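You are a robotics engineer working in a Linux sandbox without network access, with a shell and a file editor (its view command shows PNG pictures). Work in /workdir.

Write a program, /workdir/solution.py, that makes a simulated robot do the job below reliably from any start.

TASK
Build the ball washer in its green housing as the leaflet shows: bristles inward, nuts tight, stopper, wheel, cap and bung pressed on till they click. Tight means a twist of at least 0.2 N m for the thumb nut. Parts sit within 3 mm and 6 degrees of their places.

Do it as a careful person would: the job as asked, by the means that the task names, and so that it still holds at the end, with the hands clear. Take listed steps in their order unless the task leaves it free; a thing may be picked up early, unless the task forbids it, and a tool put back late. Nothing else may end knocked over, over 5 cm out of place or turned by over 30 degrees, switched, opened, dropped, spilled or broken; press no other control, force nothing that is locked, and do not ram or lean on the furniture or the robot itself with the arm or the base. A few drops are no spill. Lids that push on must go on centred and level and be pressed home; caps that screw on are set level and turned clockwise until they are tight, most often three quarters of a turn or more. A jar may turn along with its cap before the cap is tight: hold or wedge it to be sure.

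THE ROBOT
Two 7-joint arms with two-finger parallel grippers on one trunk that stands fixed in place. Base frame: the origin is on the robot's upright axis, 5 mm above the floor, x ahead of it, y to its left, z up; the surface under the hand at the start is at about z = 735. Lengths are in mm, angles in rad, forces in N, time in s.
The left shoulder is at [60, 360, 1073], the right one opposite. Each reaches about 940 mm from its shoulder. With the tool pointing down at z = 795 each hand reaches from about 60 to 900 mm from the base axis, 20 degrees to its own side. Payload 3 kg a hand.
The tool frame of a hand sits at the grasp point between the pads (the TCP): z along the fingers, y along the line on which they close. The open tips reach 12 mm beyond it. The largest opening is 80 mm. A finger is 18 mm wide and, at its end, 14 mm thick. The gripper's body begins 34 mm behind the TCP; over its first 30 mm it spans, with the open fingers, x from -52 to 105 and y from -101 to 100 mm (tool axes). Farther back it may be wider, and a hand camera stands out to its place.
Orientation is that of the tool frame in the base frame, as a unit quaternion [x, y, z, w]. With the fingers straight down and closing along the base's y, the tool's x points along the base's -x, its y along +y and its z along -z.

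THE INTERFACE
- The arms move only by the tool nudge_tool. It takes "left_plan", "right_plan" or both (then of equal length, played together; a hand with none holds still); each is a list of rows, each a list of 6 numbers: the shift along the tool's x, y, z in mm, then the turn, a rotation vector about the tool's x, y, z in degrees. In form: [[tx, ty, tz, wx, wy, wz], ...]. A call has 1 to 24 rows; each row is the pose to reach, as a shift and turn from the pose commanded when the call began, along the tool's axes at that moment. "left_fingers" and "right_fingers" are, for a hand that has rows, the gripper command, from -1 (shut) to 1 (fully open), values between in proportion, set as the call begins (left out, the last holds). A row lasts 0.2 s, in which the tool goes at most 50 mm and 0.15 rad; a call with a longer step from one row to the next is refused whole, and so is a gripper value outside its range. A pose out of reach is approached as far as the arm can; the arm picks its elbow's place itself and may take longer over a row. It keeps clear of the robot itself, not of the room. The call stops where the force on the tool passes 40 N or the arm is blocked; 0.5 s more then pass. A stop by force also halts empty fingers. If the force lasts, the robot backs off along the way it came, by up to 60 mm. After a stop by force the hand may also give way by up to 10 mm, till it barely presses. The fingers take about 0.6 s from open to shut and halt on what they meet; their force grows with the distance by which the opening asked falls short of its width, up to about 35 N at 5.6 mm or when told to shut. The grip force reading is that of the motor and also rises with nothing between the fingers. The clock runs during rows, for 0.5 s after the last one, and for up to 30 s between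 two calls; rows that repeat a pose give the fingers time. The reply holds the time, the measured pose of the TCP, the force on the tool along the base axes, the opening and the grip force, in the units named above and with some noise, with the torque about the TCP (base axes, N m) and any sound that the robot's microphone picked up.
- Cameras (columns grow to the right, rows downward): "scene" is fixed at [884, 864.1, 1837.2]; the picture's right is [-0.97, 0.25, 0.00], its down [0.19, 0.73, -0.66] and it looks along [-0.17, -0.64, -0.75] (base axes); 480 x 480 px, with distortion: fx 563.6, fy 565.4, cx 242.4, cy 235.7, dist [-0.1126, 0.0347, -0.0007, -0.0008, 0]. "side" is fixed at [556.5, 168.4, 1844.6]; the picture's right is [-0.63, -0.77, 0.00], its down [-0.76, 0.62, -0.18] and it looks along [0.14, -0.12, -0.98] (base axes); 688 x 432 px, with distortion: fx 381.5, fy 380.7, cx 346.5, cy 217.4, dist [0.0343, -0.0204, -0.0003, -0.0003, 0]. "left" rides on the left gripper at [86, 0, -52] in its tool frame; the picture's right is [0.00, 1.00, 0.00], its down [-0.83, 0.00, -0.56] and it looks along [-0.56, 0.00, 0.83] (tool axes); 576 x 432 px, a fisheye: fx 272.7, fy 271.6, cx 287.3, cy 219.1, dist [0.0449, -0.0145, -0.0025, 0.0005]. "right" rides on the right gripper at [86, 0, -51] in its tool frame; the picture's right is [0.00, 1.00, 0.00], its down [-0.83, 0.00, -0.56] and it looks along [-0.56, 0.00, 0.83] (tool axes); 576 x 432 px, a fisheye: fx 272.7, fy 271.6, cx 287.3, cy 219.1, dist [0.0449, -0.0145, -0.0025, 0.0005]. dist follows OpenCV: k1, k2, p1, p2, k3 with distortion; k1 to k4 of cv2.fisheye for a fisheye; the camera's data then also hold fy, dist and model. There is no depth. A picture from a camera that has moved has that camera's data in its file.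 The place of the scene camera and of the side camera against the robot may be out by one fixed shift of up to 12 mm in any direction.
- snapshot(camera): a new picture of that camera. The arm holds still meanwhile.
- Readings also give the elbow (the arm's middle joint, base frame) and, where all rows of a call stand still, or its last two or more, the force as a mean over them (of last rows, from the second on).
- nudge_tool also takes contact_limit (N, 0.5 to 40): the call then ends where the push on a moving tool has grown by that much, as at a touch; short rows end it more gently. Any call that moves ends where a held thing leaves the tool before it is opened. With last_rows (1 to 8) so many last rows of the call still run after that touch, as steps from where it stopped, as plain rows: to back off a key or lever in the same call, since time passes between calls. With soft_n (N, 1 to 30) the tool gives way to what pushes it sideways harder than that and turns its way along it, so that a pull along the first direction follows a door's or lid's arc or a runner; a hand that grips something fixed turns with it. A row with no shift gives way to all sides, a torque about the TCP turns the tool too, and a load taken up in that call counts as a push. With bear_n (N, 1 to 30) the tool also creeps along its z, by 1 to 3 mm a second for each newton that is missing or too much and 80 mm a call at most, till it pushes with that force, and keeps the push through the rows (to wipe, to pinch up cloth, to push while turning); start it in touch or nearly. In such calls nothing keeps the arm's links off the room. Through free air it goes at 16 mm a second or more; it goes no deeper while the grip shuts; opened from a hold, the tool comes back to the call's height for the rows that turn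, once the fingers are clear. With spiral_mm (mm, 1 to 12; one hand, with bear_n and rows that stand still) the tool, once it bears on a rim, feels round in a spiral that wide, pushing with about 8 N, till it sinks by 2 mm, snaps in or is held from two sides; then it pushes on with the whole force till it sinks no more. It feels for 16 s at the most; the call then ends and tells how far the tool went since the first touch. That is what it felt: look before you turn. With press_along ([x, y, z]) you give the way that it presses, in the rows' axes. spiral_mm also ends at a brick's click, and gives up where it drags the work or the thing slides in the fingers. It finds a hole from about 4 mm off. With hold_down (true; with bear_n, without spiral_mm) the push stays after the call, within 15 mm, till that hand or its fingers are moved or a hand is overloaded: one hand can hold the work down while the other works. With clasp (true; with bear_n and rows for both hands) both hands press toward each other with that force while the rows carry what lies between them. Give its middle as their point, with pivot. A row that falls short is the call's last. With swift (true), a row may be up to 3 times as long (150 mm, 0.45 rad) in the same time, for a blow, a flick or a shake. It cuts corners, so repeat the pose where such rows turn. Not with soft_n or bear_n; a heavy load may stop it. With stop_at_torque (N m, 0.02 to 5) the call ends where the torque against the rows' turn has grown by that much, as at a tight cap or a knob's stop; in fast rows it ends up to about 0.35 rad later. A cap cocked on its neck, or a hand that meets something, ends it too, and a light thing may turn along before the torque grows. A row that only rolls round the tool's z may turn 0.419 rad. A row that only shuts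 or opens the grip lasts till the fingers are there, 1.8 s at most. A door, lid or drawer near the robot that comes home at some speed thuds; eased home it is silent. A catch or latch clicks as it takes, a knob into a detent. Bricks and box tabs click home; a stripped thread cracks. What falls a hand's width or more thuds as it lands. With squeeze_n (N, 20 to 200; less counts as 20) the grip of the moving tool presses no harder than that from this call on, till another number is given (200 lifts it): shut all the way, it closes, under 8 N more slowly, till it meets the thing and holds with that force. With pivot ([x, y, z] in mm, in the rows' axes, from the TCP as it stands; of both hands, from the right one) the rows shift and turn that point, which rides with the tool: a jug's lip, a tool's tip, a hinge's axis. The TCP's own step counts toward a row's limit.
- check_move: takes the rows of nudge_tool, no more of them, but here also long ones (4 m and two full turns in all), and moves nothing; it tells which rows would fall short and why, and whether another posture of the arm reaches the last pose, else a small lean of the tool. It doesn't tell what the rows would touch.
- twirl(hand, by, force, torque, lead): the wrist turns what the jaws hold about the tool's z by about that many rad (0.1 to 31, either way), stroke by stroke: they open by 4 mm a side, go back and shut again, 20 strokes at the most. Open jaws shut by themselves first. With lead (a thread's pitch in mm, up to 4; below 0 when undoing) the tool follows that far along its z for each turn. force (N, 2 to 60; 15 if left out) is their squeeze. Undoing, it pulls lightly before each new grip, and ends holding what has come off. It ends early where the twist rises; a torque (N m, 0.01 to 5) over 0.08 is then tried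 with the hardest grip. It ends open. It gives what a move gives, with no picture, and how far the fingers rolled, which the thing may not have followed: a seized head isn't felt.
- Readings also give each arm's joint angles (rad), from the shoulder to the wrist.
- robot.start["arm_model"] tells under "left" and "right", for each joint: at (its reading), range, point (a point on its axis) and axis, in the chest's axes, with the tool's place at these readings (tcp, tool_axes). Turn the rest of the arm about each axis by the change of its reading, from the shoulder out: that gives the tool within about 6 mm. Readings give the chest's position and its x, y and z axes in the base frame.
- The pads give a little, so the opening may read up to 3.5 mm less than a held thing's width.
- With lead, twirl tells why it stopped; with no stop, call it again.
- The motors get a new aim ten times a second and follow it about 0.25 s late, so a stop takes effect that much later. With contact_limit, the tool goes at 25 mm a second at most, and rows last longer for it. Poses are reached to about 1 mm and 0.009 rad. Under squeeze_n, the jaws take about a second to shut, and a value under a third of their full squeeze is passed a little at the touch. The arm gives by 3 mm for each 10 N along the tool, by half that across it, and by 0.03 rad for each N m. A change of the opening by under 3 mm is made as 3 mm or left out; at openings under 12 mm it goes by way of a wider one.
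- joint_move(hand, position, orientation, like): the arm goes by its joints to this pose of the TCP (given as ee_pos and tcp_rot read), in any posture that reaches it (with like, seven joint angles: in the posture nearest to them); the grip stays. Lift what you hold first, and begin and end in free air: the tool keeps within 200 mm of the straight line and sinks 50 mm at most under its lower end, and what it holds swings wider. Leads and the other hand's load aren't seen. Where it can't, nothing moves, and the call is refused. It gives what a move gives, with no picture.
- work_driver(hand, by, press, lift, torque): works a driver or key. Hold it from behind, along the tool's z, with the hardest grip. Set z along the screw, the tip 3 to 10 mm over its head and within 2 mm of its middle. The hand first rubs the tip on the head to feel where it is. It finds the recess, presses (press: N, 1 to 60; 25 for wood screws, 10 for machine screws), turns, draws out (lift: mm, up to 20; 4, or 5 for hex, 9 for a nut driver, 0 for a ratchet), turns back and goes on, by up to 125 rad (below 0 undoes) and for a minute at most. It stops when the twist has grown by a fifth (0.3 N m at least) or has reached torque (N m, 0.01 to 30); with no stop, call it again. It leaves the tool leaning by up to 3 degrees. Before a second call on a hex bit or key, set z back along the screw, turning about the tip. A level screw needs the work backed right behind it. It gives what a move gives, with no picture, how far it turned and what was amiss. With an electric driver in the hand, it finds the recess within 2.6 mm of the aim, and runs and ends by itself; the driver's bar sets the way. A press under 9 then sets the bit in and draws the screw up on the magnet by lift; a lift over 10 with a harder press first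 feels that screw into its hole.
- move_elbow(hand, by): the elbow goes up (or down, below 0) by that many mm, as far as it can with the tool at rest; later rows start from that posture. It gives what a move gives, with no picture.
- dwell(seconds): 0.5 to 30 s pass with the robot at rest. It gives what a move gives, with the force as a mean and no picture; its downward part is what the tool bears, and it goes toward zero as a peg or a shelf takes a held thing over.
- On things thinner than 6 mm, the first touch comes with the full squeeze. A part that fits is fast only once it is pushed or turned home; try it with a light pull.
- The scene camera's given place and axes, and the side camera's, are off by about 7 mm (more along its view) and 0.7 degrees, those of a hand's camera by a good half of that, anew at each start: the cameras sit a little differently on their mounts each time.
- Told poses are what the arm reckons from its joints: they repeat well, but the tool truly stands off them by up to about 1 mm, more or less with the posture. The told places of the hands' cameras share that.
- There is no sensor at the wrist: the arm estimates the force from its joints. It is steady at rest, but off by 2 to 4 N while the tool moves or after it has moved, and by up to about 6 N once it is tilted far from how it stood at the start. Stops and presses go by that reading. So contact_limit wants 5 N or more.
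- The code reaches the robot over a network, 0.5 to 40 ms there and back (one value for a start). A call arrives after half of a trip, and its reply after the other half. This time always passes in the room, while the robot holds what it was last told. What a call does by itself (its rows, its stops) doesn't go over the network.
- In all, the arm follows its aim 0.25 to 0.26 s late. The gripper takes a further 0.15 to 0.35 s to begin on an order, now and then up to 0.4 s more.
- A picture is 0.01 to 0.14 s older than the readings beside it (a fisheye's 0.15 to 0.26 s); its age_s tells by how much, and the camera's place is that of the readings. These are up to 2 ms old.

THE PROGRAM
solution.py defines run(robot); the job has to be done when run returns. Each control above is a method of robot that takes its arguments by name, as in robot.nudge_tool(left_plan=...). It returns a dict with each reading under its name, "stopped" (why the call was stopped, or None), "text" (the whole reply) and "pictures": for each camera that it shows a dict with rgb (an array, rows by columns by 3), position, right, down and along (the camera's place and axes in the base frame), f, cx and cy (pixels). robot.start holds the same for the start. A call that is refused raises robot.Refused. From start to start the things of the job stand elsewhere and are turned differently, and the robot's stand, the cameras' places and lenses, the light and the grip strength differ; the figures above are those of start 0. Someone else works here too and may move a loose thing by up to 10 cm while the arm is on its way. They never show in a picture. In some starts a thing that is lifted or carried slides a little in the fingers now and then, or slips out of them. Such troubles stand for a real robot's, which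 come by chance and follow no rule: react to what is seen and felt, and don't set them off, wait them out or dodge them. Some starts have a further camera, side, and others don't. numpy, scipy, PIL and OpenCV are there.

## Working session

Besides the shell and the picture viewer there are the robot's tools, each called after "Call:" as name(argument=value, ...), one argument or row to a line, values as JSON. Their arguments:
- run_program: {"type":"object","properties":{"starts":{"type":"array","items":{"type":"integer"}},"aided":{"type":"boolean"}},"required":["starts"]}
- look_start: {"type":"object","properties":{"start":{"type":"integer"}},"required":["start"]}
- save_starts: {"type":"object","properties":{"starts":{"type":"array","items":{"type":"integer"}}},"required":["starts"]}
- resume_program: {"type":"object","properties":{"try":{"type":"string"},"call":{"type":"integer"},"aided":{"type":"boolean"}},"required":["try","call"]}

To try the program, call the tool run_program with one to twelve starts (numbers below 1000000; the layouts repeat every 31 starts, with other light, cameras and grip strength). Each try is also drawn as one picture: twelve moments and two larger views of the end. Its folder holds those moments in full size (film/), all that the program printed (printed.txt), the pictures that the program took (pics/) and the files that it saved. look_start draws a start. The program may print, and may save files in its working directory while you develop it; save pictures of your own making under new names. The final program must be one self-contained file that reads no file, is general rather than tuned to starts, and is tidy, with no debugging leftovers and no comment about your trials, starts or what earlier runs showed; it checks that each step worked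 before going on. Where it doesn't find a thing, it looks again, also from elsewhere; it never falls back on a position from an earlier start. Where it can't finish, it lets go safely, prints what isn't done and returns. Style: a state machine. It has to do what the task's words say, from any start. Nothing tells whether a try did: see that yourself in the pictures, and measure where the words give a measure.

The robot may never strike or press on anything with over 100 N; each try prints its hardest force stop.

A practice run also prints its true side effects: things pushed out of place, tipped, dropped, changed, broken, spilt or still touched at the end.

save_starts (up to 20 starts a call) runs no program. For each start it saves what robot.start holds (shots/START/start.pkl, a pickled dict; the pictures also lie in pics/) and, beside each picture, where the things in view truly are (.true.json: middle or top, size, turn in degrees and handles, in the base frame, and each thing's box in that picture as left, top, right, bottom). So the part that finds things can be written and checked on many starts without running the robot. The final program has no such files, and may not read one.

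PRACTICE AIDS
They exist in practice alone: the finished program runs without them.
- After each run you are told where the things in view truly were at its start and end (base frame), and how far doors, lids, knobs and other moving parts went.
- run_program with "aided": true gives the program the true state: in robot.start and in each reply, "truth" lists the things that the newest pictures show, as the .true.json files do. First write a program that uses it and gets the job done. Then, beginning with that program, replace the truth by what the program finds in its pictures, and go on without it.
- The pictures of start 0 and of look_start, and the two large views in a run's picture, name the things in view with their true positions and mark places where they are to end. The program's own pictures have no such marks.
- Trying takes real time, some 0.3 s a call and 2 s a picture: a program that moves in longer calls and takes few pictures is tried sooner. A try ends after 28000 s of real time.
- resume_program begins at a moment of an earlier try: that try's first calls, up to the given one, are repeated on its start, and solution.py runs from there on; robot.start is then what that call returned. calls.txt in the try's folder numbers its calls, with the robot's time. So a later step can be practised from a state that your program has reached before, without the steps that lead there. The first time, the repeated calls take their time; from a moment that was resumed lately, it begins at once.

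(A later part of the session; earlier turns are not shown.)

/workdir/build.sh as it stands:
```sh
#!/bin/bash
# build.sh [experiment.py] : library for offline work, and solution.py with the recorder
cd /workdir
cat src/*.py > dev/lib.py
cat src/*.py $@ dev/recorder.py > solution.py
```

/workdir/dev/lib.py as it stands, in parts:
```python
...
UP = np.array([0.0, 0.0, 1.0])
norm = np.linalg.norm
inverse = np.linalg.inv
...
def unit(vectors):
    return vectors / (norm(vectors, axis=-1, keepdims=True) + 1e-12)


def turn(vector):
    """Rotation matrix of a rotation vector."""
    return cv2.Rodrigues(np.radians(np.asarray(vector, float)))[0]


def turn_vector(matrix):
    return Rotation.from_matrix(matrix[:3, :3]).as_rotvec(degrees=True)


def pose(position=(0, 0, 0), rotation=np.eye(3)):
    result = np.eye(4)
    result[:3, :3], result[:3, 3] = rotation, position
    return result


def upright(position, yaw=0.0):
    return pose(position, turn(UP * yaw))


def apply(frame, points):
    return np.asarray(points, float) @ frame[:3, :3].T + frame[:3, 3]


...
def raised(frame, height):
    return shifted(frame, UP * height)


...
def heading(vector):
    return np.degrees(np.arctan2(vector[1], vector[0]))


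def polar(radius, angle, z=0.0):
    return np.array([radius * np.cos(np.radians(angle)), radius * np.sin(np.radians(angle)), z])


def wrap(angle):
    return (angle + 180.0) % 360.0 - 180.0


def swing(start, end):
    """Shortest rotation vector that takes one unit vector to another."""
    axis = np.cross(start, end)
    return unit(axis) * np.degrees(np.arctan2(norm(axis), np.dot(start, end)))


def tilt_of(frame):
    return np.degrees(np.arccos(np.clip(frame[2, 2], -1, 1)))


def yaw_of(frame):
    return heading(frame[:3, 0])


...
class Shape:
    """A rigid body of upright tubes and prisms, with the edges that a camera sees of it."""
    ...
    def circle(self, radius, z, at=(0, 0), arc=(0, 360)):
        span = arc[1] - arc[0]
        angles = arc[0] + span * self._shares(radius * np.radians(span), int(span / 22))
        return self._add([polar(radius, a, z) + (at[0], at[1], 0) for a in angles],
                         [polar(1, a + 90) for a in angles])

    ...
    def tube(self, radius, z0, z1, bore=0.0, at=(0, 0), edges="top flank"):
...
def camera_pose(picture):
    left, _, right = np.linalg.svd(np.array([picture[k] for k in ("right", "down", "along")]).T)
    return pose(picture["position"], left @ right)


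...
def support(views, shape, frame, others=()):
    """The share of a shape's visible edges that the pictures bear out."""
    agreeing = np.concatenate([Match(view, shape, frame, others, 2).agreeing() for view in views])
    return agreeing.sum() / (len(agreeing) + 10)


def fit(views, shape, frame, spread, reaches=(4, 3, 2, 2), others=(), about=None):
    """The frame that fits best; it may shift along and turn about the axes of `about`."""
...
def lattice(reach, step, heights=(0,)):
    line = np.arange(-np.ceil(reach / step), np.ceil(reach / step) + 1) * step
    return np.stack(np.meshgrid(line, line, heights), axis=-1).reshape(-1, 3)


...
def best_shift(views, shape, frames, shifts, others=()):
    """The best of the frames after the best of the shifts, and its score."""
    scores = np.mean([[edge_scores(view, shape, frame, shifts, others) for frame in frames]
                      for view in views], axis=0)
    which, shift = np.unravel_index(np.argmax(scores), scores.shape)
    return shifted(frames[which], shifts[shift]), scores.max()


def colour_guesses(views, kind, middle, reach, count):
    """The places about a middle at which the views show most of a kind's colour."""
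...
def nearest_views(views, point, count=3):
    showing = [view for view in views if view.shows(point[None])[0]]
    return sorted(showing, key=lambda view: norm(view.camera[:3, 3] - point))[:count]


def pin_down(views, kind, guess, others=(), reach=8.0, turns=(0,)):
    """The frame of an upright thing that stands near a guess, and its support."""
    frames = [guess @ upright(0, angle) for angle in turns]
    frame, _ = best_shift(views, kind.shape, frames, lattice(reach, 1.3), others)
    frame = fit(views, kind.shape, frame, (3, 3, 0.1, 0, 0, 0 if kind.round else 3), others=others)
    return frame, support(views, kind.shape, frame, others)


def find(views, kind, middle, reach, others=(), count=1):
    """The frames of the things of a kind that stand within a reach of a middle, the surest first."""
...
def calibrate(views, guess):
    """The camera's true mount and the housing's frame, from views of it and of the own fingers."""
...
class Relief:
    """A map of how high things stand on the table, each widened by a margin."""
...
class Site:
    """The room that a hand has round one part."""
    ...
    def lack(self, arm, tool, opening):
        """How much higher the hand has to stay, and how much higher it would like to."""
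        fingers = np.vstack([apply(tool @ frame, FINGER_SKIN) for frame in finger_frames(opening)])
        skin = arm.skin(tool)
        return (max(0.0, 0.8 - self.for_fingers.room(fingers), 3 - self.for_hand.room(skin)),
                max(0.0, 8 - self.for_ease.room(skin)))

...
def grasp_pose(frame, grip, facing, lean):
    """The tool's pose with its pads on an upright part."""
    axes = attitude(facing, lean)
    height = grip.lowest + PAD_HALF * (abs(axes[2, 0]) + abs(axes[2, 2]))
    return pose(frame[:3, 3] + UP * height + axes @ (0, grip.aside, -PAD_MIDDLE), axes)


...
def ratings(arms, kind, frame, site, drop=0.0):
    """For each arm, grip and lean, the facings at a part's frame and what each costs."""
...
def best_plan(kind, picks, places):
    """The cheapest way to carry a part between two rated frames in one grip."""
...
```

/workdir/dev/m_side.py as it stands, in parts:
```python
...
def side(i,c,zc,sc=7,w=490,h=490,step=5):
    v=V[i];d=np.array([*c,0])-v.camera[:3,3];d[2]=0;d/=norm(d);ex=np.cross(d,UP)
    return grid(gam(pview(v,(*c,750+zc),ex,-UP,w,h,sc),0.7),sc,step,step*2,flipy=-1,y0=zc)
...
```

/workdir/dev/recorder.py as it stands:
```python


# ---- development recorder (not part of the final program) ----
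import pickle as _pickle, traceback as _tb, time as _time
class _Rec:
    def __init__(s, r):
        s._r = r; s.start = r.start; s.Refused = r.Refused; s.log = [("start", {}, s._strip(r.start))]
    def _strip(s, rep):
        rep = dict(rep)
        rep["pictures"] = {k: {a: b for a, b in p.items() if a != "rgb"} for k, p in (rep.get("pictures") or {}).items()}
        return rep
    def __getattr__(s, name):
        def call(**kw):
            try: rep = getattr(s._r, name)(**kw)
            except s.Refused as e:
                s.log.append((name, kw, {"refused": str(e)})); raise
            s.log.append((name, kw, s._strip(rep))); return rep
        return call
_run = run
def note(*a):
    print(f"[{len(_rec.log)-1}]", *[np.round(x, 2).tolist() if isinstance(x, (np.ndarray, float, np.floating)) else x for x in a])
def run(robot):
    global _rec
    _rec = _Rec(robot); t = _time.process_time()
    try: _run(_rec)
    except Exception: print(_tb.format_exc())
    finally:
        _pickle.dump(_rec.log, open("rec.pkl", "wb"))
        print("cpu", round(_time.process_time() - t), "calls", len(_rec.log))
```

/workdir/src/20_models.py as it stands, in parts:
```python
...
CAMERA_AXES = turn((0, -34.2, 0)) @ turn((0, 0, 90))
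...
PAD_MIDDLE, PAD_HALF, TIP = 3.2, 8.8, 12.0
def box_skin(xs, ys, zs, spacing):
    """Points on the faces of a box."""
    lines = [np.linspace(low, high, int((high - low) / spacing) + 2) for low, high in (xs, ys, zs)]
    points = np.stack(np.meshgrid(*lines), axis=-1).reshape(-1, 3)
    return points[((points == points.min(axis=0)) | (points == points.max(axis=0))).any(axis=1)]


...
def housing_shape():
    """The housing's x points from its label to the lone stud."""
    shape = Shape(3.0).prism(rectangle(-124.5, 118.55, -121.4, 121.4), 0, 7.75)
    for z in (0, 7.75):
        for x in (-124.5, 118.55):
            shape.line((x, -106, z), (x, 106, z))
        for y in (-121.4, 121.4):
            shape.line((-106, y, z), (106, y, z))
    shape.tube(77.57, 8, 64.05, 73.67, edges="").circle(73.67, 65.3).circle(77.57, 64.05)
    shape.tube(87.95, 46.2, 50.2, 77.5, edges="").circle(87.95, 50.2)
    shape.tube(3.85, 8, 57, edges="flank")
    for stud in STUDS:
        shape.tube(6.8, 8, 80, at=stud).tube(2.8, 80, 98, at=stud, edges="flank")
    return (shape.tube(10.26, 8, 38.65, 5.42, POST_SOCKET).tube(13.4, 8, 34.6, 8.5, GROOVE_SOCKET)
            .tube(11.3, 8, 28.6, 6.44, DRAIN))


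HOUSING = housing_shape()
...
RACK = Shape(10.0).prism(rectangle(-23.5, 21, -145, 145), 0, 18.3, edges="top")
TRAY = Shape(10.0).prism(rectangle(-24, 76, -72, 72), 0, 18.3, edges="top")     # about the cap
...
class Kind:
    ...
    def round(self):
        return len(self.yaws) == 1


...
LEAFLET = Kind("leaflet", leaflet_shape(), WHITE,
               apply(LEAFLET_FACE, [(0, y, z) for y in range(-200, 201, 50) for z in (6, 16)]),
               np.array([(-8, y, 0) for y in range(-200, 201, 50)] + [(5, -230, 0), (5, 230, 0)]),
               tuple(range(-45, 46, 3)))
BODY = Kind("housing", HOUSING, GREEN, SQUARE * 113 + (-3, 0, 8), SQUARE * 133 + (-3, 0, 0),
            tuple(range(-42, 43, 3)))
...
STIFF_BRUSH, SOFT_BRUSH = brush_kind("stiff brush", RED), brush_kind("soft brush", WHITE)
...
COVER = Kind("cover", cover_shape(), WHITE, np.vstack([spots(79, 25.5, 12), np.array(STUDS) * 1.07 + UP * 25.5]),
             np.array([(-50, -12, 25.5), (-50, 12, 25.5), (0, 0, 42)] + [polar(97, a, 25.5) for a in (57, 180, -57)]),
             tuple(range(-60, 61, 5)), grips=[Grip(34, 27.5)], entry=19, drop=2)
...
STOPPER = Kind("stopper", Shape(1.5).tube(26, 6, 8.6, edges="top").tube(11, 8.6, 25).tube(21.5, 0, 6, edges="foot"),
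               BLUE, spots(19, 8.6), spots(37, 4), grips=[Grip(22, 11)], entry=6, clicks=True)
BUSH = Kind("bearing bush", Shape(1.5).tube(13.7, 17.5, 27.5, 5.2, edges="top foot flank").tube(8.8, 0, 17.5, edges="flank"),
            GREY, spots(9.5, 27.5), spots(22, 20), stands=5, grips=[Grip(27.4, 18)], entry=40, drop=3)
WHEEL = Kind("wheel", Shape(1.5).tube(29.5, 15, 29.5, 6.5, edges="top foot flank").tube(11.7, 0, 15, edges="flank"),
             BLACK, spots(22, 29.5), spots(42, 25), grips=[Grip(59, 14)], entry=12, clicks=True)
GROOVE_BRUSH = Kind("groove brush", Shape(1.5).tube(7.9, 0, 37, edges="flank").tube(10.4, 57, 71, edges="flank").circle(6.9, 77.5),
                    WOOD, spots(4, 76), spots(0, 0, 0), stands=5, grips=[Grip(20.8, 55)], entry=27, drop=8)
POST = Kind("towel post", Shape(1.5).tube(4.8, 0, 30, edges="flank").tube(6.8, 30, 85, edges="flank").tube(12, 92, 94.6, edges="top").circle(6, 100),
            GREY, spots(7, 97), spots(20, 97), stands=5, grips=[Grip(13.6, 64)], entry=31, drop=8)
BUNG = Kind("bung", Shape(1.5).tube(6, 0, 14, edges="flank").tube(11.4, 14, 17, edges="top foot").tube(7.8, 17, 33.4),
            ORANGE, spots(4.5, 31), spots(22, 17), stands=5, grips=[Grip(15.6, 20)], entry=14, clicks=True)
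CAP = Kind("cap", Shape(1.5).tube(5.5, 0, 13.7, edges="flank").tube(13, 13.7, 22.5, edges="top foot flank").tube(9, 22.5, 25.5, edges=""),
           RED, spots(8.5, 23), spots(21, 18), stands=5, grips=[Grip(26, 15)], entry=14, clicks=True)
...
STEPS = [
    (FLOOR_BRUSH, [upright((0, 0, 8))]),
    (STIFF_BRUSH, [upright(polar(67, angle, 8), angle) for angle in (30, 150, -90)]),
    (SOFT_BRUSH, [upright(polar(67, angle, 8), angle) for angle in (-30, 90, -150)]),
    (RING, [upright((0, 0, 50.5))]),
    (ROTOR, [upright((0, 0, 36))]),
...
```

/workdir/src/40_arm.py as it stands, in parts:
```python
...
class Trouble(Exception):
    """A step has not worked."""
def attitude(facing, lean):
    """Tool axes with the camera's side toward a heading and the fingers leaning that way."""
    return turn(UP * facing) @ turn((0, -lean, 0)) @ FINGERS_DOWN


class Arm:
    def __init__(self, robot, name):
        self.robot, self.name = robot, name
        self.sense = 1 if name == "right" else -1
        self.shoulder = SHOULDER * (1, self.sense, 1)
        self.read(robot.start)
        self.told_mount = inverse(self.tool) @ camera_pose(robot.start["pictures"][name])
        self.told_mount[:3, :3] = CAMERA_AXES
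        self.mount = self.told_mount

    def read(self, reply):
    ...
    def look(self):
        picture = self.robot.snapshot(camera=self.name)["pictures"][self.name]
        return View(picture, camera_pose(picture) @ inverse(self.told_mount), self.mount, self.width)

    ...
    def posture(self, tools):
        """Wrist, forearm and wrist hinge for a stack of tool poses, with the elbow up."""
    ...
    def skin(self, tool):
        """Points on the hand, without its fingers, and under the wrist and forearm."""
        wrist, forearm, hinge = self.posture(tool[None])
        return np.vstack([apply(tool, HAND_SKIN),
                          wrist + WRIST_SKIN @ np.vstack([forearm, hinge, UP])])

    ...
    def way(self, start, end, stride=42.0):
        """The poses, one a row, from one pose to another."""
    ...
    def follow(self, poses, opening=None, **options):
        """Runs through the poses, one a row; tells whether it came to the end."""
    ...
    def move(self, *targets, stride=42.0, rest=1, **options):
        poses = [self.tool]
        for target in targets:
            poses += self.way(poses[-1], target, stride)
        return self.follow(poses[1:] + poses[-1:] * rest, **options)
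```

```bash
cd /workdir && python - <<'E'
s=open('src/40_arm.py').read()
s=s.replace('''        self.told_mount = inverse(self.tool) @ camera_pose(robot.start["pictures"][name])
        self.told_mount[:3, :3] = CAMERA_AXES
        self.mount = self.told_mount
''','''        camera = camera_pose(robot.snapshot(camera=name)["pictures"][name])
        tool = pose(self.tool[:3, 3], camera[:3, :3] @ CAMERA_AXES.T)
        self.mount = self.told_mount = inverse(tool) @ camera
        self.rest = pose((430, -470 * self.sense, 1040), attitude(180, 0))
''')
s=s.rstrip()+'''

    def settle(self, target, **options):
        """Moves through free air, and makes up for what the arm falls short."""
        for _ in range(3):
            if not self.move(target, rest=2, **options):
                raise Trouble(f"the {self.name} hand met something")
            miss = inverse(target) @ self.tool
            if norm(miss[:3, 3]) < 0.25 and norm(turn_vector(miss)) < 0.2:
                break

    def set_fingers(self, opening, **options):
        self.follow([self.tool] * 6, opening, **options)

    def lift_elbow(self):
        """Brings the elbow back up where it has swung out to one side."""
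        line = unit(self.posture(self.tool[None])[0][0] - self.shoulder)
        out = np.cross(np.cross(line, self.elbow - self.shoulder), line)
        highest = norm(out) * norm(line[:2])
        if out[2] < 0.92 * highest:
            self.read(self.robot.move_elbow(hand=self.name, by=float(highest - out[2])))

    def aimed(self, point, distance, facing, lean):
        """The tool's pose with the camera looking at a point."""
        camera = pose(0, attitude(facing, lean)) @ self.mount
        return pose(point - apply(camera, UP * distance), attitude(facing, lean))

    def over(self, point, distance):
        """A pose in reach from which the camera looks down on a point."""
        bearing, far = self.bearing(point), norm((point - self.shoulder)[:2])
        return self.aimed(point - polar(max(0, far - 880), bearing), distance,
                          bearing - 10 * self.sense, np.interp(far, (500, 750), (8, 26)))

'''
open('src/40_arm.py','w').write(s)
s=open('src/20_models.py').read()
s=s.replace('''tube(2.8, 80, 98, at=stud, edges="flank")''','''tube(2.8, 80, 98, at=stud, edges="flank").circle(2.4, 99, stud)''')
s+='''MATES = {STOPPER: COVER, BUSH: COVER, WHEEL: COVER, CAP: WHEEL}

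'''
open('src/20_models.py','w').write(s)
E
cat > src/60_bench.py <<'E'

# ----------------------------------------------------------------------------------------------
# What is known of the things on the table
# ----------------------------------------------------------------------------------------------

TRAY_HOLES = {BUSH: (0, -47), GROOVE_BRUSH: (50, -40), POST: (50, 35)}      # from the cap
RACK_PITCH = 47.0


@dataclass(eq=False)
class Part:
    kind: Kind
    frame: np.ndarray
    seat: np.ndarray = None         # set once it is built in


class Bench:
    def __init__(self, housing):
        self.housing = housing
        self.table = housing[2, 3]
        self.fixtures = {HOUSING: housing}
        self.parts = []

    def bodies(self, without=None):
        return [*self.fixtures.items(),
                *((part.kind.shape, part.frame) for part in self.parts if part is not without)]

    def around(self, frame, without=None):
        """The bodies that may hide something at a frame."""
        return [(shape, place) for shape, place in self.bodies(without)
                if shape is not LEAFLET.shape and norm((place - frame)[:2, 3]) < 210]

    def site(self, part, frame):
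        return Site(self.bodies(part), [(part.kind.shape, frame)], self.table)

    def all_of(self, kind):
        return [part for part in self.parts if part.kind is kind]

    def missing(self):
        return [kind for kind, seats in STEPS if len(self.all_of(kind)) < len(seats)]

    def take_stock(self, views):
        """Finds the leaflet, the holders and the parts."""
        for frame, _ in colour_guesses(views, LEAFLET, apply(self.housing, (260, 0, 0)), 200, 1):
            self.fixtures[LEAFLET.shape] = frame
        holders = [(Shape().tube(900, 0, 18, edges=""), self.housing)]
        for kind, seats in STEPS:
            if kind in self.missing() and kind not in TRAY_HOLES:
                frames = find(views, kind, self.housing[:3, 3] + UP * kind.stands, 580,
                              holders if kind.stands else (), len(seats))
                self.parts = [part for part in self.parts if part.kind is not kind]
                self.parts += [Part(kind, frame) for frame in frames]
        self.find_rack(views)
        self.find_tray(views)

    def find_rack(self, views):
        brushes = self.all_of(STIFF_BRUSH) + self.all_of(SOFT_BRUSH)
        if len(brushes) == 6:
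            feet = np.array(sorted((part.frame[:3, 3] for part in brushes), key=lambda foot: foot[1]))
            yaw = heading(feet[-1] - feet[0]) - 90
            self.fixtures[RACK] = upright((*feet.mean(axis=0)[:2], self.table), yaw)
            for part in brushes:
                part.frame = upright(part.frame[:3, 3], yaw)

    def find_tray(self, views):
        for cap, bung in zip(self.all_of(CAP), self.all_of(BUNG)):
            tray = upright((*cap.frame[:2, 3], self.table), heading((bung.frame - cap.frame)[:3, 3]) - 90)
            self.fixtures[TRAY] = tray
            for kind in set(TRAY_HOLES) & set(self.missing()):
                guess = tray @ pose((*TRAY_HOLES[kind], kind.stands))
                frame, share = pin_down(nearest_views(views, guess[:3, 3]), kind, guess, [(TRAY, tray)])
                if share > 0.35:
                    self.parts.append(Part(kind, frame))

E
cat > src/70_machine.py <<'E'

# ----------------------------------------------------------------------------------------------
# The state machine
# ----------------------------------------------------------------------------------------------

WORK_AREA = np.array([740.0, 0.0, 735.0])


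class State(Enum):
    SURVEY = auto()
    CHOOSE = auto()
    APPROACH = auto()
    GRASP = auto()
    CARRY = auto()
    INSERT = auto()
    PRESS = auto()
    TIGHTEN = auto()
    RELEASE = auto()
    VERIFY = auto()
    FINISH = auto()
    DONE = auto()


class Assembly:
    def __init__(self, robot):
        self.robot = robot
        self.arms = [Arm(robot, "right"), Arm(robot, "left")]
        self.bench = self.part = self.seat = self.plan = self.held = self.goal = None

    def run(self):
        state = State.SURVEY
        while state is not State.DONE:
            state = getattr(self, state.name.lower())()

    @property
    def arm(self):
        return self.plan.arm

    @property
    def kind(self):
        return self.part.kind

    def travel(self, arm, target, opening=None):
        """Up, across and down, with the other arm out of the way."""
        for other in self.arms:
            if other is not arm and target is not arm.rest and norm((other.tool - other.rest)[:3, 3]) > 20:
                self.travel(other, other.rest)
        level = max(arm.tool[2, 3], target[2, 3])
        ends = [raised(tool, level - tool[2, 3]) for tool in (arm.tool, target)]
        carrying = self.held is not None and arm is self.arm
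        if self.bench:
            relief = Relief(self.bench.bodies(self.part if carrying else None), self.bench.table, 12)
            below = box_skin((-9, 9), (-55, 55), (0, TIP), 12)
            if carrying:
                below = np.vstack([below, apply(self.held, self.kind.shape.edges[:, :3])])
            room = min(relief.room(np.vstack([arm.skin(tool), apply(tool, below)]))
                       for tool in arm.way(*ends, stride=20))
            ends = [raised(tool, max(0.0, 15 - room)) for tool in ends]
        if not arm.move(ends[0], *ends, ends[1], stride=30 if carrying else 42, opening=opening):
            raise Trouble(f"the {arm.name} arm was stopped on its way")
        arm.lift_elbow()
        arm.settle(target, stride=25)

    def survey(self):
        arm = self.arms[0]
        self.travel(arm, arm.aimed(WORK_AREA, 380, 185, -5))
        guess = colour_guesses([arm.look()], BODY, WORK_AREA, 320, 1)[0][0]
        middle, views, frames = guess[:3, 3], [], []
        for arm in self.arms:
            bearing, close = arm.bearing(middle), []
            nearer = middle - polar(max(0, norm((middle - arm.shoulder)[:2]) - 780), bearing)
            for tool in (arm.aimed(nearer, 270, bearing + 180, 0),
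                         arm.aimed(nearer, 270, bearing - 90 * arm.sense, 10), arm.over(middle, 275)):
                self.travel(arm, tool)
                close.append(arm.look())
            arm.mount, guess = calibrate(close, guess)
            note("housing", guess[:3, 3], yaw_of(guess), support(close, HOUSING, guess))  #dev
            frames.append(guess)
            views.append(close[-1])
            places = [middle + (x, y * arm.sense, 0) for x, y in ((-110, -190), (50, -250), (20, -400))]
            for tool in [*(arm.over(place, 285) for place in places),
                         arm.aimed(middle + (-90, -290 * arm.sense, 0), 305, 180, 0)]:
                self.travel(arm, tool)
                views.append(arm.look())
        self.bench = Bench(upright(np.mean(frames, axis=0)[:3, 3], yaw_of(np.mean(frames, axis=0))))
        self.bench.take_stock(views)
        note("missing", [k.name for k in self.bench.missing()])  #dev
        return State.CHOOSE

    def rate(self, part, frame, drop=0.0):
        return ratings(self.arms, part.kind, frame, self.bench.site(part, frame), drop)

    def choose(self):
        for kind, seats in STEPS:
            parts = self.bench.all_of(kind)
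            free = [seat for seat in seats if all(part.seat is not seat for part in parts)]
            if free:
                break
        else:
            return State.FINISH
        loose = [part for part in parts if part.seat is None]
        picks = [self.rate(part, part.frame) for part in loose]
        places = [self.rate(loose[0], self.bench.housing @ seat, kind.drop) for seat in free]
        plans = [[best_plan(kind, pick, place) for pick in picks] for place in places]
        order = min(itertools.permutations(range(len(loose))),
                    key=lambda order: sum(min(row[which].cost, 30) for row, which in zip(plans, order)))
        self.part, self.seat, self.plan = loose[order[0]], free[0], plans[0][order[0]]
        note("==", kind.name, self.seat[:2, 3], self.arm.name, self.plan.lean, self.plan.pick_facing, self.plan.place_facing, self.plan.grip.width, self.plan.cost)  #dev
        return State.APPROACH

    def pick_pose(self):
        plan = self.plan
        facing = plan.pick_facing
        if plan.grip.facings:
            facing += wrap(4 * (yaw_of(self.part.frame) - facing)) / 4
        return grasp_pose(self.part.frame, plan.grip, facing, plan.lean)

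    def approach(self):
        part, grip = self.part, self.plan.grip
        clear = self.kind.shape.height - grip.lowest + 12
        others, views = self.bench.around(part.frame, part), []
        self.travel(self.arm, raised(self.pick_pose(), clear + 60), opening=80)
        for height in (clear + 60, clear):
            self.arm.settle(raised(self.pick_pose(), height), stride=20)
            views.append(self.arm.look())
            frame, share = pin_down(views[-1:], self.kind, part.frame, others, 5)
            note("seen", (frame - part.frame)[:3, 3], yaw_of(frame) - yaw_of(part.frame), share)  #dev
            if share < 0.35:
                self.travel(self.arm, self.arm.over(part.frame[:3, 3], 260))
                frames = find([self.arm.look()], self.kind, part.frame[:3, 3], 130, others, 3)
                part.frame = [frame for frame in frames if all(
                    norm((frame - other.frame)[:3, 3]) > 15 for other in self.bench.parts if other is not part)][0]
                return State.CHOOSE
            part.frame = frame
        return State.GRASP

    def grasp(self):
        arm, grip, tool = self.arm, self.plan.grip, self.pick_pose()
        arm.set_fingers(grip.opening)
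        arm.settle(raised(tool, self.kind.shape.height - grip.lowest + 4))
        arm.settle(tool, stride=4, contact_limit=8)
        self.held = inverse(arm.tool) @ self.part.frame
        arm.set_fingers(0)
        note("width", arm.width, grip.width, arm.force)  #dev
        arm.move(raised(tool, 25), stride=6)
        self.see_held(arm.look())
        return State.CARRY

    def see_held(self, view):
        frame = fit([view], self.kind.shape, view.tool @ self.held, (1, 0.5, 1, 0.7, 2, 0.7), (8, 6, 4, 3, 2, 2),
                    about=view.tool)
        held = inverse(view.tool) @ frame
        change = held @ inverse(self.held)  #dev
        note("held", change[:3, 3], turn_vector(change), support([view], self.kind.shape, frame), view.width)  #dev
        self.held = held

    def place_pose(self, height):
        """The tool's pose with the held part upright, that high over its goal."""
        axes = attitude(self.plan.place_facing, self.plan.lean)
        axes = turn(swing(axes @ self.held[:3, 2], UP)) @ axes
        if not self.kind.round:
            axes = turn(UP * (yaw_of(self.goal) - heading(axes @ self.held[:3, 0]))) @ axes
        return pose(self.goal[:3, 3] + UP * height - axes @ self.held[:3, 3], axes)

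    def carry(self):
        self.goal = self.bench.housing @ self.seat
        self.travel(self.arm, self.place_pose(self.kind.entry + 25))
        for height in (8, 3):
            view = self.arm.look()
            self.see_held(view)
            others = self.bench.around(self.goal, self.part)[1:] + [(self.kind.shape, view.tool @ self.held)]
            housing = fit([view], HOUSING, self.bench.housing, (1, 1, 0.3, 0.03, 0.03, 0.1), others=others)
            note("goal", (housing @ self.seat - self.goal)[:3, 3], support([view], HOUSING, housing, others))  #dev
            self.goal = housing @ self.seat
            self.arm.settle(self.place_pose(self.kind.entry + height), stride=10)
        return State.INSERT

    def insert(self):
        arm, log = self.arm, []
        drop, _ = self.bench.site(self.part, self.goal).lack(arm, self.place_pose(0), self.plan.grip.opening)
        end = self.place_pose(drop)
        force = arm.force
        for _ in range(30):
            left = arm.tool[2, 3] - end[2, 3]
            step = 2 if left < 8 or left + drop > self.kind.entry - 8 else 6
            arm.move(raised(arm.tool, -step), stride=3, rest=2)
            log.append((arm.tool[2, 3] - end[2, 3] + drop, (arm.force - force)[2]))
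            if "sound" in arm.text or "click" in arm.text: note(arm.text[-200:])  #dev
            if log[-1][1] > (30 if self.kind.clicks else 11) or (drop and log[-1][0] < drop + 1.5):
                break
        note("insert", drop, np.round(log, 1), arm.force - force)  #dev
        return State.RELEASE

    def release(self):
        arm = self.arm
        self.part.frame = arm.tool @ self.held
        arm.move(raised(arm.tool, max(0, arm.force[2] - 2) / 1.9))
        arm.set_fingers(self.plan.grip.opening)
        self.held = None
        arm.move(raised(arm.tool, 45), stride=8, rest=2)
        return State.VERIFY

    def verify(self):
        view = self.arm.look()
        others = self.bench.around(self.goal, self.part)
        frame, _ = best_shift([view], self.kind.shape, [self.goal], lattice(1, 1, np.arange(-8, 20)), others)
        frame = fit([view], self.kind.shape, frame, (2, 2, 3, 1, 1, 0 if self.kind.round else 2), others=others)
        note("verify", (inverse(self.goal) @ frame)[:3, 3], tilt_of(frame), support([view], self.kind.shape, frame, others))  #dev
        self.part.frame, self.part.seat = self.bench.housing @ self.seat, self.seat
        if sum(p.seat is not None for p in self.bench.parts) >= LAST: return State.FINISH  #dev
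        return State.CHOOSE

    def finish(self):
        for arm in self.arms:
            self.travel(arm, arm.rest)
        return State.DONE


def run(robot):
    Assembly(robot).run()
E
echo "LAST=4" > exp/last.py; ./build.sh exp/last.py; python -c "import solution"
```

```text
(no output)
```

Call:
run_program(
  starts=[2],
  aided=true,
)

```text
start 2: the program ran to its end; ended at 441 s after 324 calls; force stops 0; side effects: none; picture: runs/010_start2/film.png
truly, at the start (base frame, mm): floor brush middle [629.0, 386.0, 764.0], turned -102.0 degrees; stiff brush middle [633.0, -200.0, 787.0], turned -94.0 degrees; soft brush middle [626.0, -294.0, 787.0], turned -94.0 degrees; stiff brush middle [629.0, -247.0, 787.0], turned -94.0 degrees; soft brush middle [623.0, -341.0, 787.0], turned -94.0 degrees; stiff brush middle [616.0, -435.0, 787.0], turned -94.0 degrees; soft brush middle [619.0, -388.0, 787.0], turned -94.0 degrees; rotor brush middle [730.0, -435.0, 794.0], turned -97.0 degrees; seal ring middle [769.0, -281.0, 754.0], turned -95.0 degrees; washer cover middle [828.0, 263.0, 771.0], turned -96.0 degrees; bearing bush middle [628.0, 168.0, 769.0], turned -86.0 degrees; towel post middle [672.0, 254.0, 805.0], turned -86.0 degrees; groove brush middle [677.0, 179.0, 794.0], turned -86.0 degrees; thumb nut middle [545.0, -52.0, 757.0], turned -105.0 degrees; thumb nut middle [528.0, -235.0, 757.0], turned -79.0 degrees; thumb nut middle [567.0, -326.0, 757.0], turned -86.0 degrees
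truly, at the end (base frame, mm): floor brush middle [749.0, -11.0, 780.0], turned 175.0 degrees; stiff brush middle [743.0, -73.0, 798.0], turned 174.0 degrees; soft brush middle [625.0, -295.0, 787.0], turned -94.0 degrees; stiff brush middle [807.0, 16.0, 798.0], turned -66.0 degrees; soft brush middle [622.0, -342.0, 787.0], turned -94.0 degrees; stiff brush middle [698.0, 26.0, 798.0], turned 55.0 degrees; soft brush middle [619.0, -389.0, 787.0], turned -94.0 degrees; rotor brush middle [730.0, -435.0, 794.0], turned -97.0 degrees; seal ring middle [769.0, -281.0, 754.0], turned -95.0 degrees; washer cover middle [828.0, 263.0, 771.0], turned -96.0 degrees; bearing bush middle [628.0, 168.0, 769.0], turned -86.0 degrees; towel post middle [672.0, 254.0, 805.0], turned -86.0 degrees; groove brush middle [677.0, 179.0, 794.0], turned -86.0 degrees; thumb nut middle [545.0, -52.0, 757.0], turned -105.0 degrees; thumb nut middle [528.0, -235.0, 757.0], turned -79.0 degrees; thumb nut middle [567.0, -326.0, 757.0], turned -86.0 degrees

[135] held [0.02, -0.09, -0.0] [-0.09, -0.06, 0.0] 0.71 24.7
[135] goal [-0.24, -0.32, 0.13] 0.7
[154] insert 0.0 [[51.7, -0.6], [49.4, -1.4], [47.2, -1.1], [45.6, -1.7], [43.3, -0.3], [41.7, -1.2], [35.6, -3.1], [29.3, -1.2], [23.7, -3.2], [17.5, -1.3], [11.3, -1.7], [7.2, 1.2], [7.2, 3.6], [7.2, 7.1], [7.2, 10.5], [7.2, 14.0]] [-6.84, 3.93, 14.0]
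[158] verify [0.91, -0.72, 6.34] 0.65 0.65
[158] == stiff brush [58.02, 33.5] right -15 175.85 204.51 30 2.1
[171] seen [-0.24, -0.29, -0.01] 0.68 0.64
[175] seen [-0.48, 0.24, -0.04] -1.38 0.58
[183] width 29.2 30 [-1.15, 1.85, -1.5]
[185] held [-1.05, -0.12, 1.23] [-0.04, -0.95, 0.08] 0.81 29.2
[190] held [-0.89, 0.02, 0.51] [0.01, 1.15, 0.15] 0.83 29.2
[190] goal [0.61, 0.08, 0.05] 0.78
[194] held [-0.43, 0.0, 0.16] [0.01, 0.78, 0.17] 0.85 29.2
[194] goal [0.02, -0.18, 0.05] 0.72
[215] insert 1.85 [[54.5, 0.3], [53.2, 0.6], [50.7, 0.7], [48.9, 1.3], [47.4, 1.6], [45.1, 1.1], [39.3, -1.5], [33.2, -0.6], [27.0, -0.8], [20.9, -1.3], [15.3, -1.3], [9.3, -1.3], [7.4, -1.6], [6.6, 0.6], [6.6, 3.5], [6.6, 6.5], [6.6, 9.2], [6.4, 11.9]] [-6.69, -0.92, 11.94]
[219] verify [0.3, 0.37, 5.26] 0.84 0.64
[219] == stiff brush [-58.02, 33.5] right 0 175.85 324.51 30 0.8
[227] seen [-0.56, 0.18, -0.01] 0.13 0.67
[231] seen [-0.0, -0.15, -0.01] -0.33 0.57
[239] width 29.3 30 [-0.82, -0.51, -0.17]
[241] held [-1.54, 0.02, 1.08] [0.96, -0.92, -0.08] 0.82 29.3
[247] held [-0.53, 0.17, 0.54] [0.1, 0.24, -0.06] 0.79 29.3
[247] goal [-0.41, -0.63, 0.03] 0.82
[251] held [-0.23, 0.08, 0.11] [0.1, 0.27, 0.05] 0.77 29.3
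[251] goal [-0.05, 0.44, -0.15] 0.82
[270] insert 4.92 [[55.2, -0.9], [52.7, -0.6], [50.9, -0.6], [48.8, -0.1], [46.8, -0.4], [44.7, -0.9], [39.0, -1.7], [32.8, -0.5], [27.3, -1.3], [21.2, -2.3], [15.2, 0.5], [8.7, -1.3], [7.0, -0.5], [6.6, 2.1], [6.5, 5.1], [6.4, 8.7]] [-2.18, -4.51, 8.67]
[274] verify [-1.5, 0.08, 5.88] 0.36 0.63
[274] == stiff brush [0.0, -67.0] right 0 265.85 174.51 11.4 0.78
[282] seen [-0.99, -0.42, -0.0] -1.6 0.72
[286] seen [-0.8, -1.04, 0.0] 1.54 0.74
[294] width 11.3 11.4 [0.08, 0.34, 0.29]
[296] held [-0.39, -0.14, -0.73] [0.47, -1.15, -0.31] 0.7 11.3
[301] held [0.77, 0.27, -0.46] [0.0, -0.58, -0.95] 0.81 11.3
[301] goal [0.29, -0.48, 0.02] 0.76
[305] held [0.61, 0.08, -0.48] [0.06, -0.38, -0.18] 0.8 11.3
[305] goal [0.23, -0.1, -0.07] 0.78
[312] insert 8.63 [[56.1, 3.2], [56.1, 5.3], [56.1, 8.2], [56.1, 11.8]] [-3.13, 0.34, 11.79]
[316] verify [-1.01, 0.71, 5.54] 1.21 0.54
cpu 20 calls 325
```

```bash
cd /workdir && ls && wc -l src/*.py && cat build.sh && cat exp/last.py && cat src/00_head.py src/10_geometry.py
```

```text
build.sh
dev
exp
pics
runs
shots
solution.py
src
start0
v
   14 src/00_head.py
  186 src/10_geometry.py
  227 src/20_models.py
  291 src/30_vision.py
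  155 src/40_arm.py
  113 src/50_plan.py
   74 src/60_bench.py
  220 src/70_machine.py
 1280 total
#!/bin/bash
# build.sh [experiment.py] : library for offline work, and solution.py with the recorder
cd /workdir
cat src/*.py > dev/lib.py
cat src/*.py $@ dev/recorder.py > solution.py
LAST=4
"""Builds the ball washer of the leaflet with a two-armed robot.

Lengths are in mm and angles in degrees, unless a name says otherwise.  A pose is a 4 x 4 matrix.
A part's frame has its origin in the middle of its foot and z up its axis.
"""
import itertools
from dataclasses import dataclass, field
from enum import Enum, auto
from functools import cached_property

import cv2
import numpy as np
from scipy.spatial.transform import Rotation


# ----------------------------------------------------------------------------------------------
# Geometry
# ----------------------------------------------------------------------------------------------

UP = np.array([0.0, 0.0, 1.0])
norm = np.linalg.norm
inverse = np.linalg.inv


def dot(first, second):
    return (first * second).sum(axis=-1)


def unit(vectors):
    return vectors / (norm(vectors, axis=-1, keepdims=True) + 1e-12)


def turn(vector):
    """Rotation matrix of a rotation vector."""
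    return cv2.Rodrigues(np.radians(np.asarray(vector, float)))[0]


def turn_vector(matrix):
    return Rotation.from_matrix(matrix[:3, :3]).as_rotvec(degrees=True)


def pose(position=(0, 0, 0), rotation=np.eye(3)):
    result = np.eye(4)
    result[:3, :3], result[:3, 3] = rotation, position
    return result


def upright(position, yaw=0.0):
    return pose(position, turn(UP * yaw))


def apply(frame, points):
    return np.asarray(points, float) @ frame[:3, :3].T + frame[:3, 3]


def shifted(frame, shift):
    return pose(frame[:3, 3] + shift, frame[:3, :3])


def raised(frame, height):
    return shifted(frame, UP * height)


def moved(frame, step, pivot):
    """The frame shifted by step[:3] and turned by step[3:] about the pivot."""
    rotation = turn(step[3:6])
    return pose(pivot + step[:3] - rotation @ pivot, rotation) @ frame


def heading(vector):
    return np.degrees(np.arctan2(vector[1], vector[0]))


def polar(radius, angle, z=0.0):
    return np.array([radius * np.cos(np.radians(angle)), radius * np.sin(np.radians(angle)), z])


def wrap(angle):
    return (angle + 180.0) % 360.0 - 180.0


def swing(start, end):
    """Shortest rotation vector that takes one unit vector to another."""
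    axis = np.cross(start, end)
    return unit(axis) * np.degrees(np.arctan2(norm(axis), np.dot(start, end)))


def tilt_of(frame):
    return np.degrees(np.arccos(np.clip(frame[2, 2], -1, 1)))


def yaw_of(frame):
    return heading(frame[:3, 0])


def rectangle(x0, x1, y0, y1):
    return np.array([[x0, y0], [x1, y0], [x1, y1], [x0, y1]], float)


class Shape:
    """A rigid body of upright tubes and prisms, with the edges that a camera sees of it."""

    def __init__(self, spacing=2.0):
        self.spacing = spacing
        self.tubes, self.prisms, self.plans = [], [], []
        self.edges = np.zeros((0, 7))       # point, tangent, and a radius where it is a flank

    def _add(self, points, tangents, radius=0.0):
        points, tangents = np.broadcast_arrays(points, tangents)
        radii = np.broadcast_to(radius, len(points))
        self.edges = np.vstack([self.edges, np.column_stack([points, tangents, radii])])
        return self

    def _shares(self, length, least):
        count = max(least, int(length / self.spacing + 0.37))
        return (np.arange(count) + 0.5) / count

    def circle(self, radius, z, at=(0, 0), arc=(0, 360)):
        span = arc[1] - arc[0]
        angles = arc[0] + span * self._shares(radius * np.radians(span), int(span / 22))
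        return self._add([polar(radius, a, z) + (at[0], at[1], 0) for a in angles],
                         [polar(1, a + 90) for a in angles])

    def line(self, start, end):
        way = np.subtract(end, start)
        return self._add(start + self._shares(norm(way), 2)[:, None] * way, way / norm(way))

    def flank(self, radius, z0, z1, at=(0, 0)):
        """The two outlines of a cylinder, which depend on where it is seen from."""
        heights = z0 + (z1 - z0) * self._shares(z1 - z0, 1)
        return self._add([(at[0], at[1], z) for z in heights], UP, radius)

    def tube(self, radius, z0, z1, bore=0.0, at=(0, 0), edges="top flank"):
        self.tubes.append((at[0], at[1], radius, bore, z0, z1))
        if "top" in edges:
            self.circle(radius, z1, at)
            if bore:
                self.circle(bore, z1, at)
        if "foot" in edges:
            self.circle(radius, z0, at)
        if "flank" in edges:
            self.flank(radius, z0, z1, at)
        return self

    def prism(self, corners, z0, z1, yaw=0.0, edges=""):
        """A convex prism; its corners run anticlockwise."""
        corners = np.asarray(corners, float) @ turn(UP * yaw)[:2, :2].T
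        following = np.roll(corners, -1, axis=0)
        normals = (following - corners)[:, ::-1] * (1, -1)
        normals /= norm(normals, axis=1, keepdims=True)
        walls = np.column_stack([normals, 0 * normals[:, 0], (normals * corners).sum(axis=1)])
        self.prisms.append(np.vstack([walls, [0, 0, 1, z1], [0, 0, -1, -z0]]))
        self.plans.append((corners, z1))
        for a, b in zip(corners, following):
            if "top" in edges:
                self.line((*a, z1), (*b, z1))
            if "foot" in edges:
                self.line((*a, z0), (*b, z0))
            if "flank" in edges:
                self.line((*a, z0), (*a, z1))
        return self

    @property
    def height(self):
        return self.edges[:, 2].max()

    def outline(self, eye):
        """Points and tangents of all edges, for an eye given in the shape's frame."""
        points, tangents, radii = self.edges[:, :3].copy(), self.edges[:, 3:6], self.edges[:, 6]
        flanks = radii > 0
        toward = (eye - points[flanks]) * (1, 1, 0)
        distance = norm(toward, axis=1, keepdims=True) + 1e-9
        radius = radii[flanks, None]
        cosine = np.minimum(radius / distance, 1.0)
        middle = points[flanks] + toward / distance * radius * cosine
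        aside = np.cross(UP, toward / distance) * radius * np.sqrt(1 - cosine ** 2)
        points[flanks] = middle + aside
        return np.vstack([points, middle - aside]), np.vstack([tangents, tangents[flanks]])

    def hides(self, points, eye, grow=-0.25):
        """Which of the points lie behind the shape, itself grown by a margin."""
        ways = eye - points
        ways[np.abs(ways) < 1e-9] = 1e-9
        hidden = np.zeros(len(points), bool)
        for x, y, radius, bore, z0, z1 in self.tubes:
            ends = (np.array([[z0 - grow], [z1 + grow]]) - points[:, 2]) / ways[:, 2]
            first, last = np.clip(np.sort(ends, axis=0), 0, 1)
            start, way = points[:, :2] - (x, y), ways[:, :2]
            nearest = np.clip(-(start * way).sum(axis=1) / (way * way).sum(axis=1), first, last)
            near, enter, leave = (norm(start + way * share[:, None], axis=1)
                                  for share in (nearest, first, last))
            hidden |= ((last > first) & (near < radius + grow)
                       & (np.maximum(enter, leave) > (bore - grow if bore else -1)))
        for planes in self.prisms:
            speed = ways @ planes[:, :3].T + 1e-12
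            cuts = (planes[:, 3] + grow - points @ planes[:, :3].T) / speed
            hidden |= (np.where(speed < 0, cuts, 0).max(axis=1)
                       < np.where(speed > 0, cuts, 1).min(axis=1))
        return hidden
```

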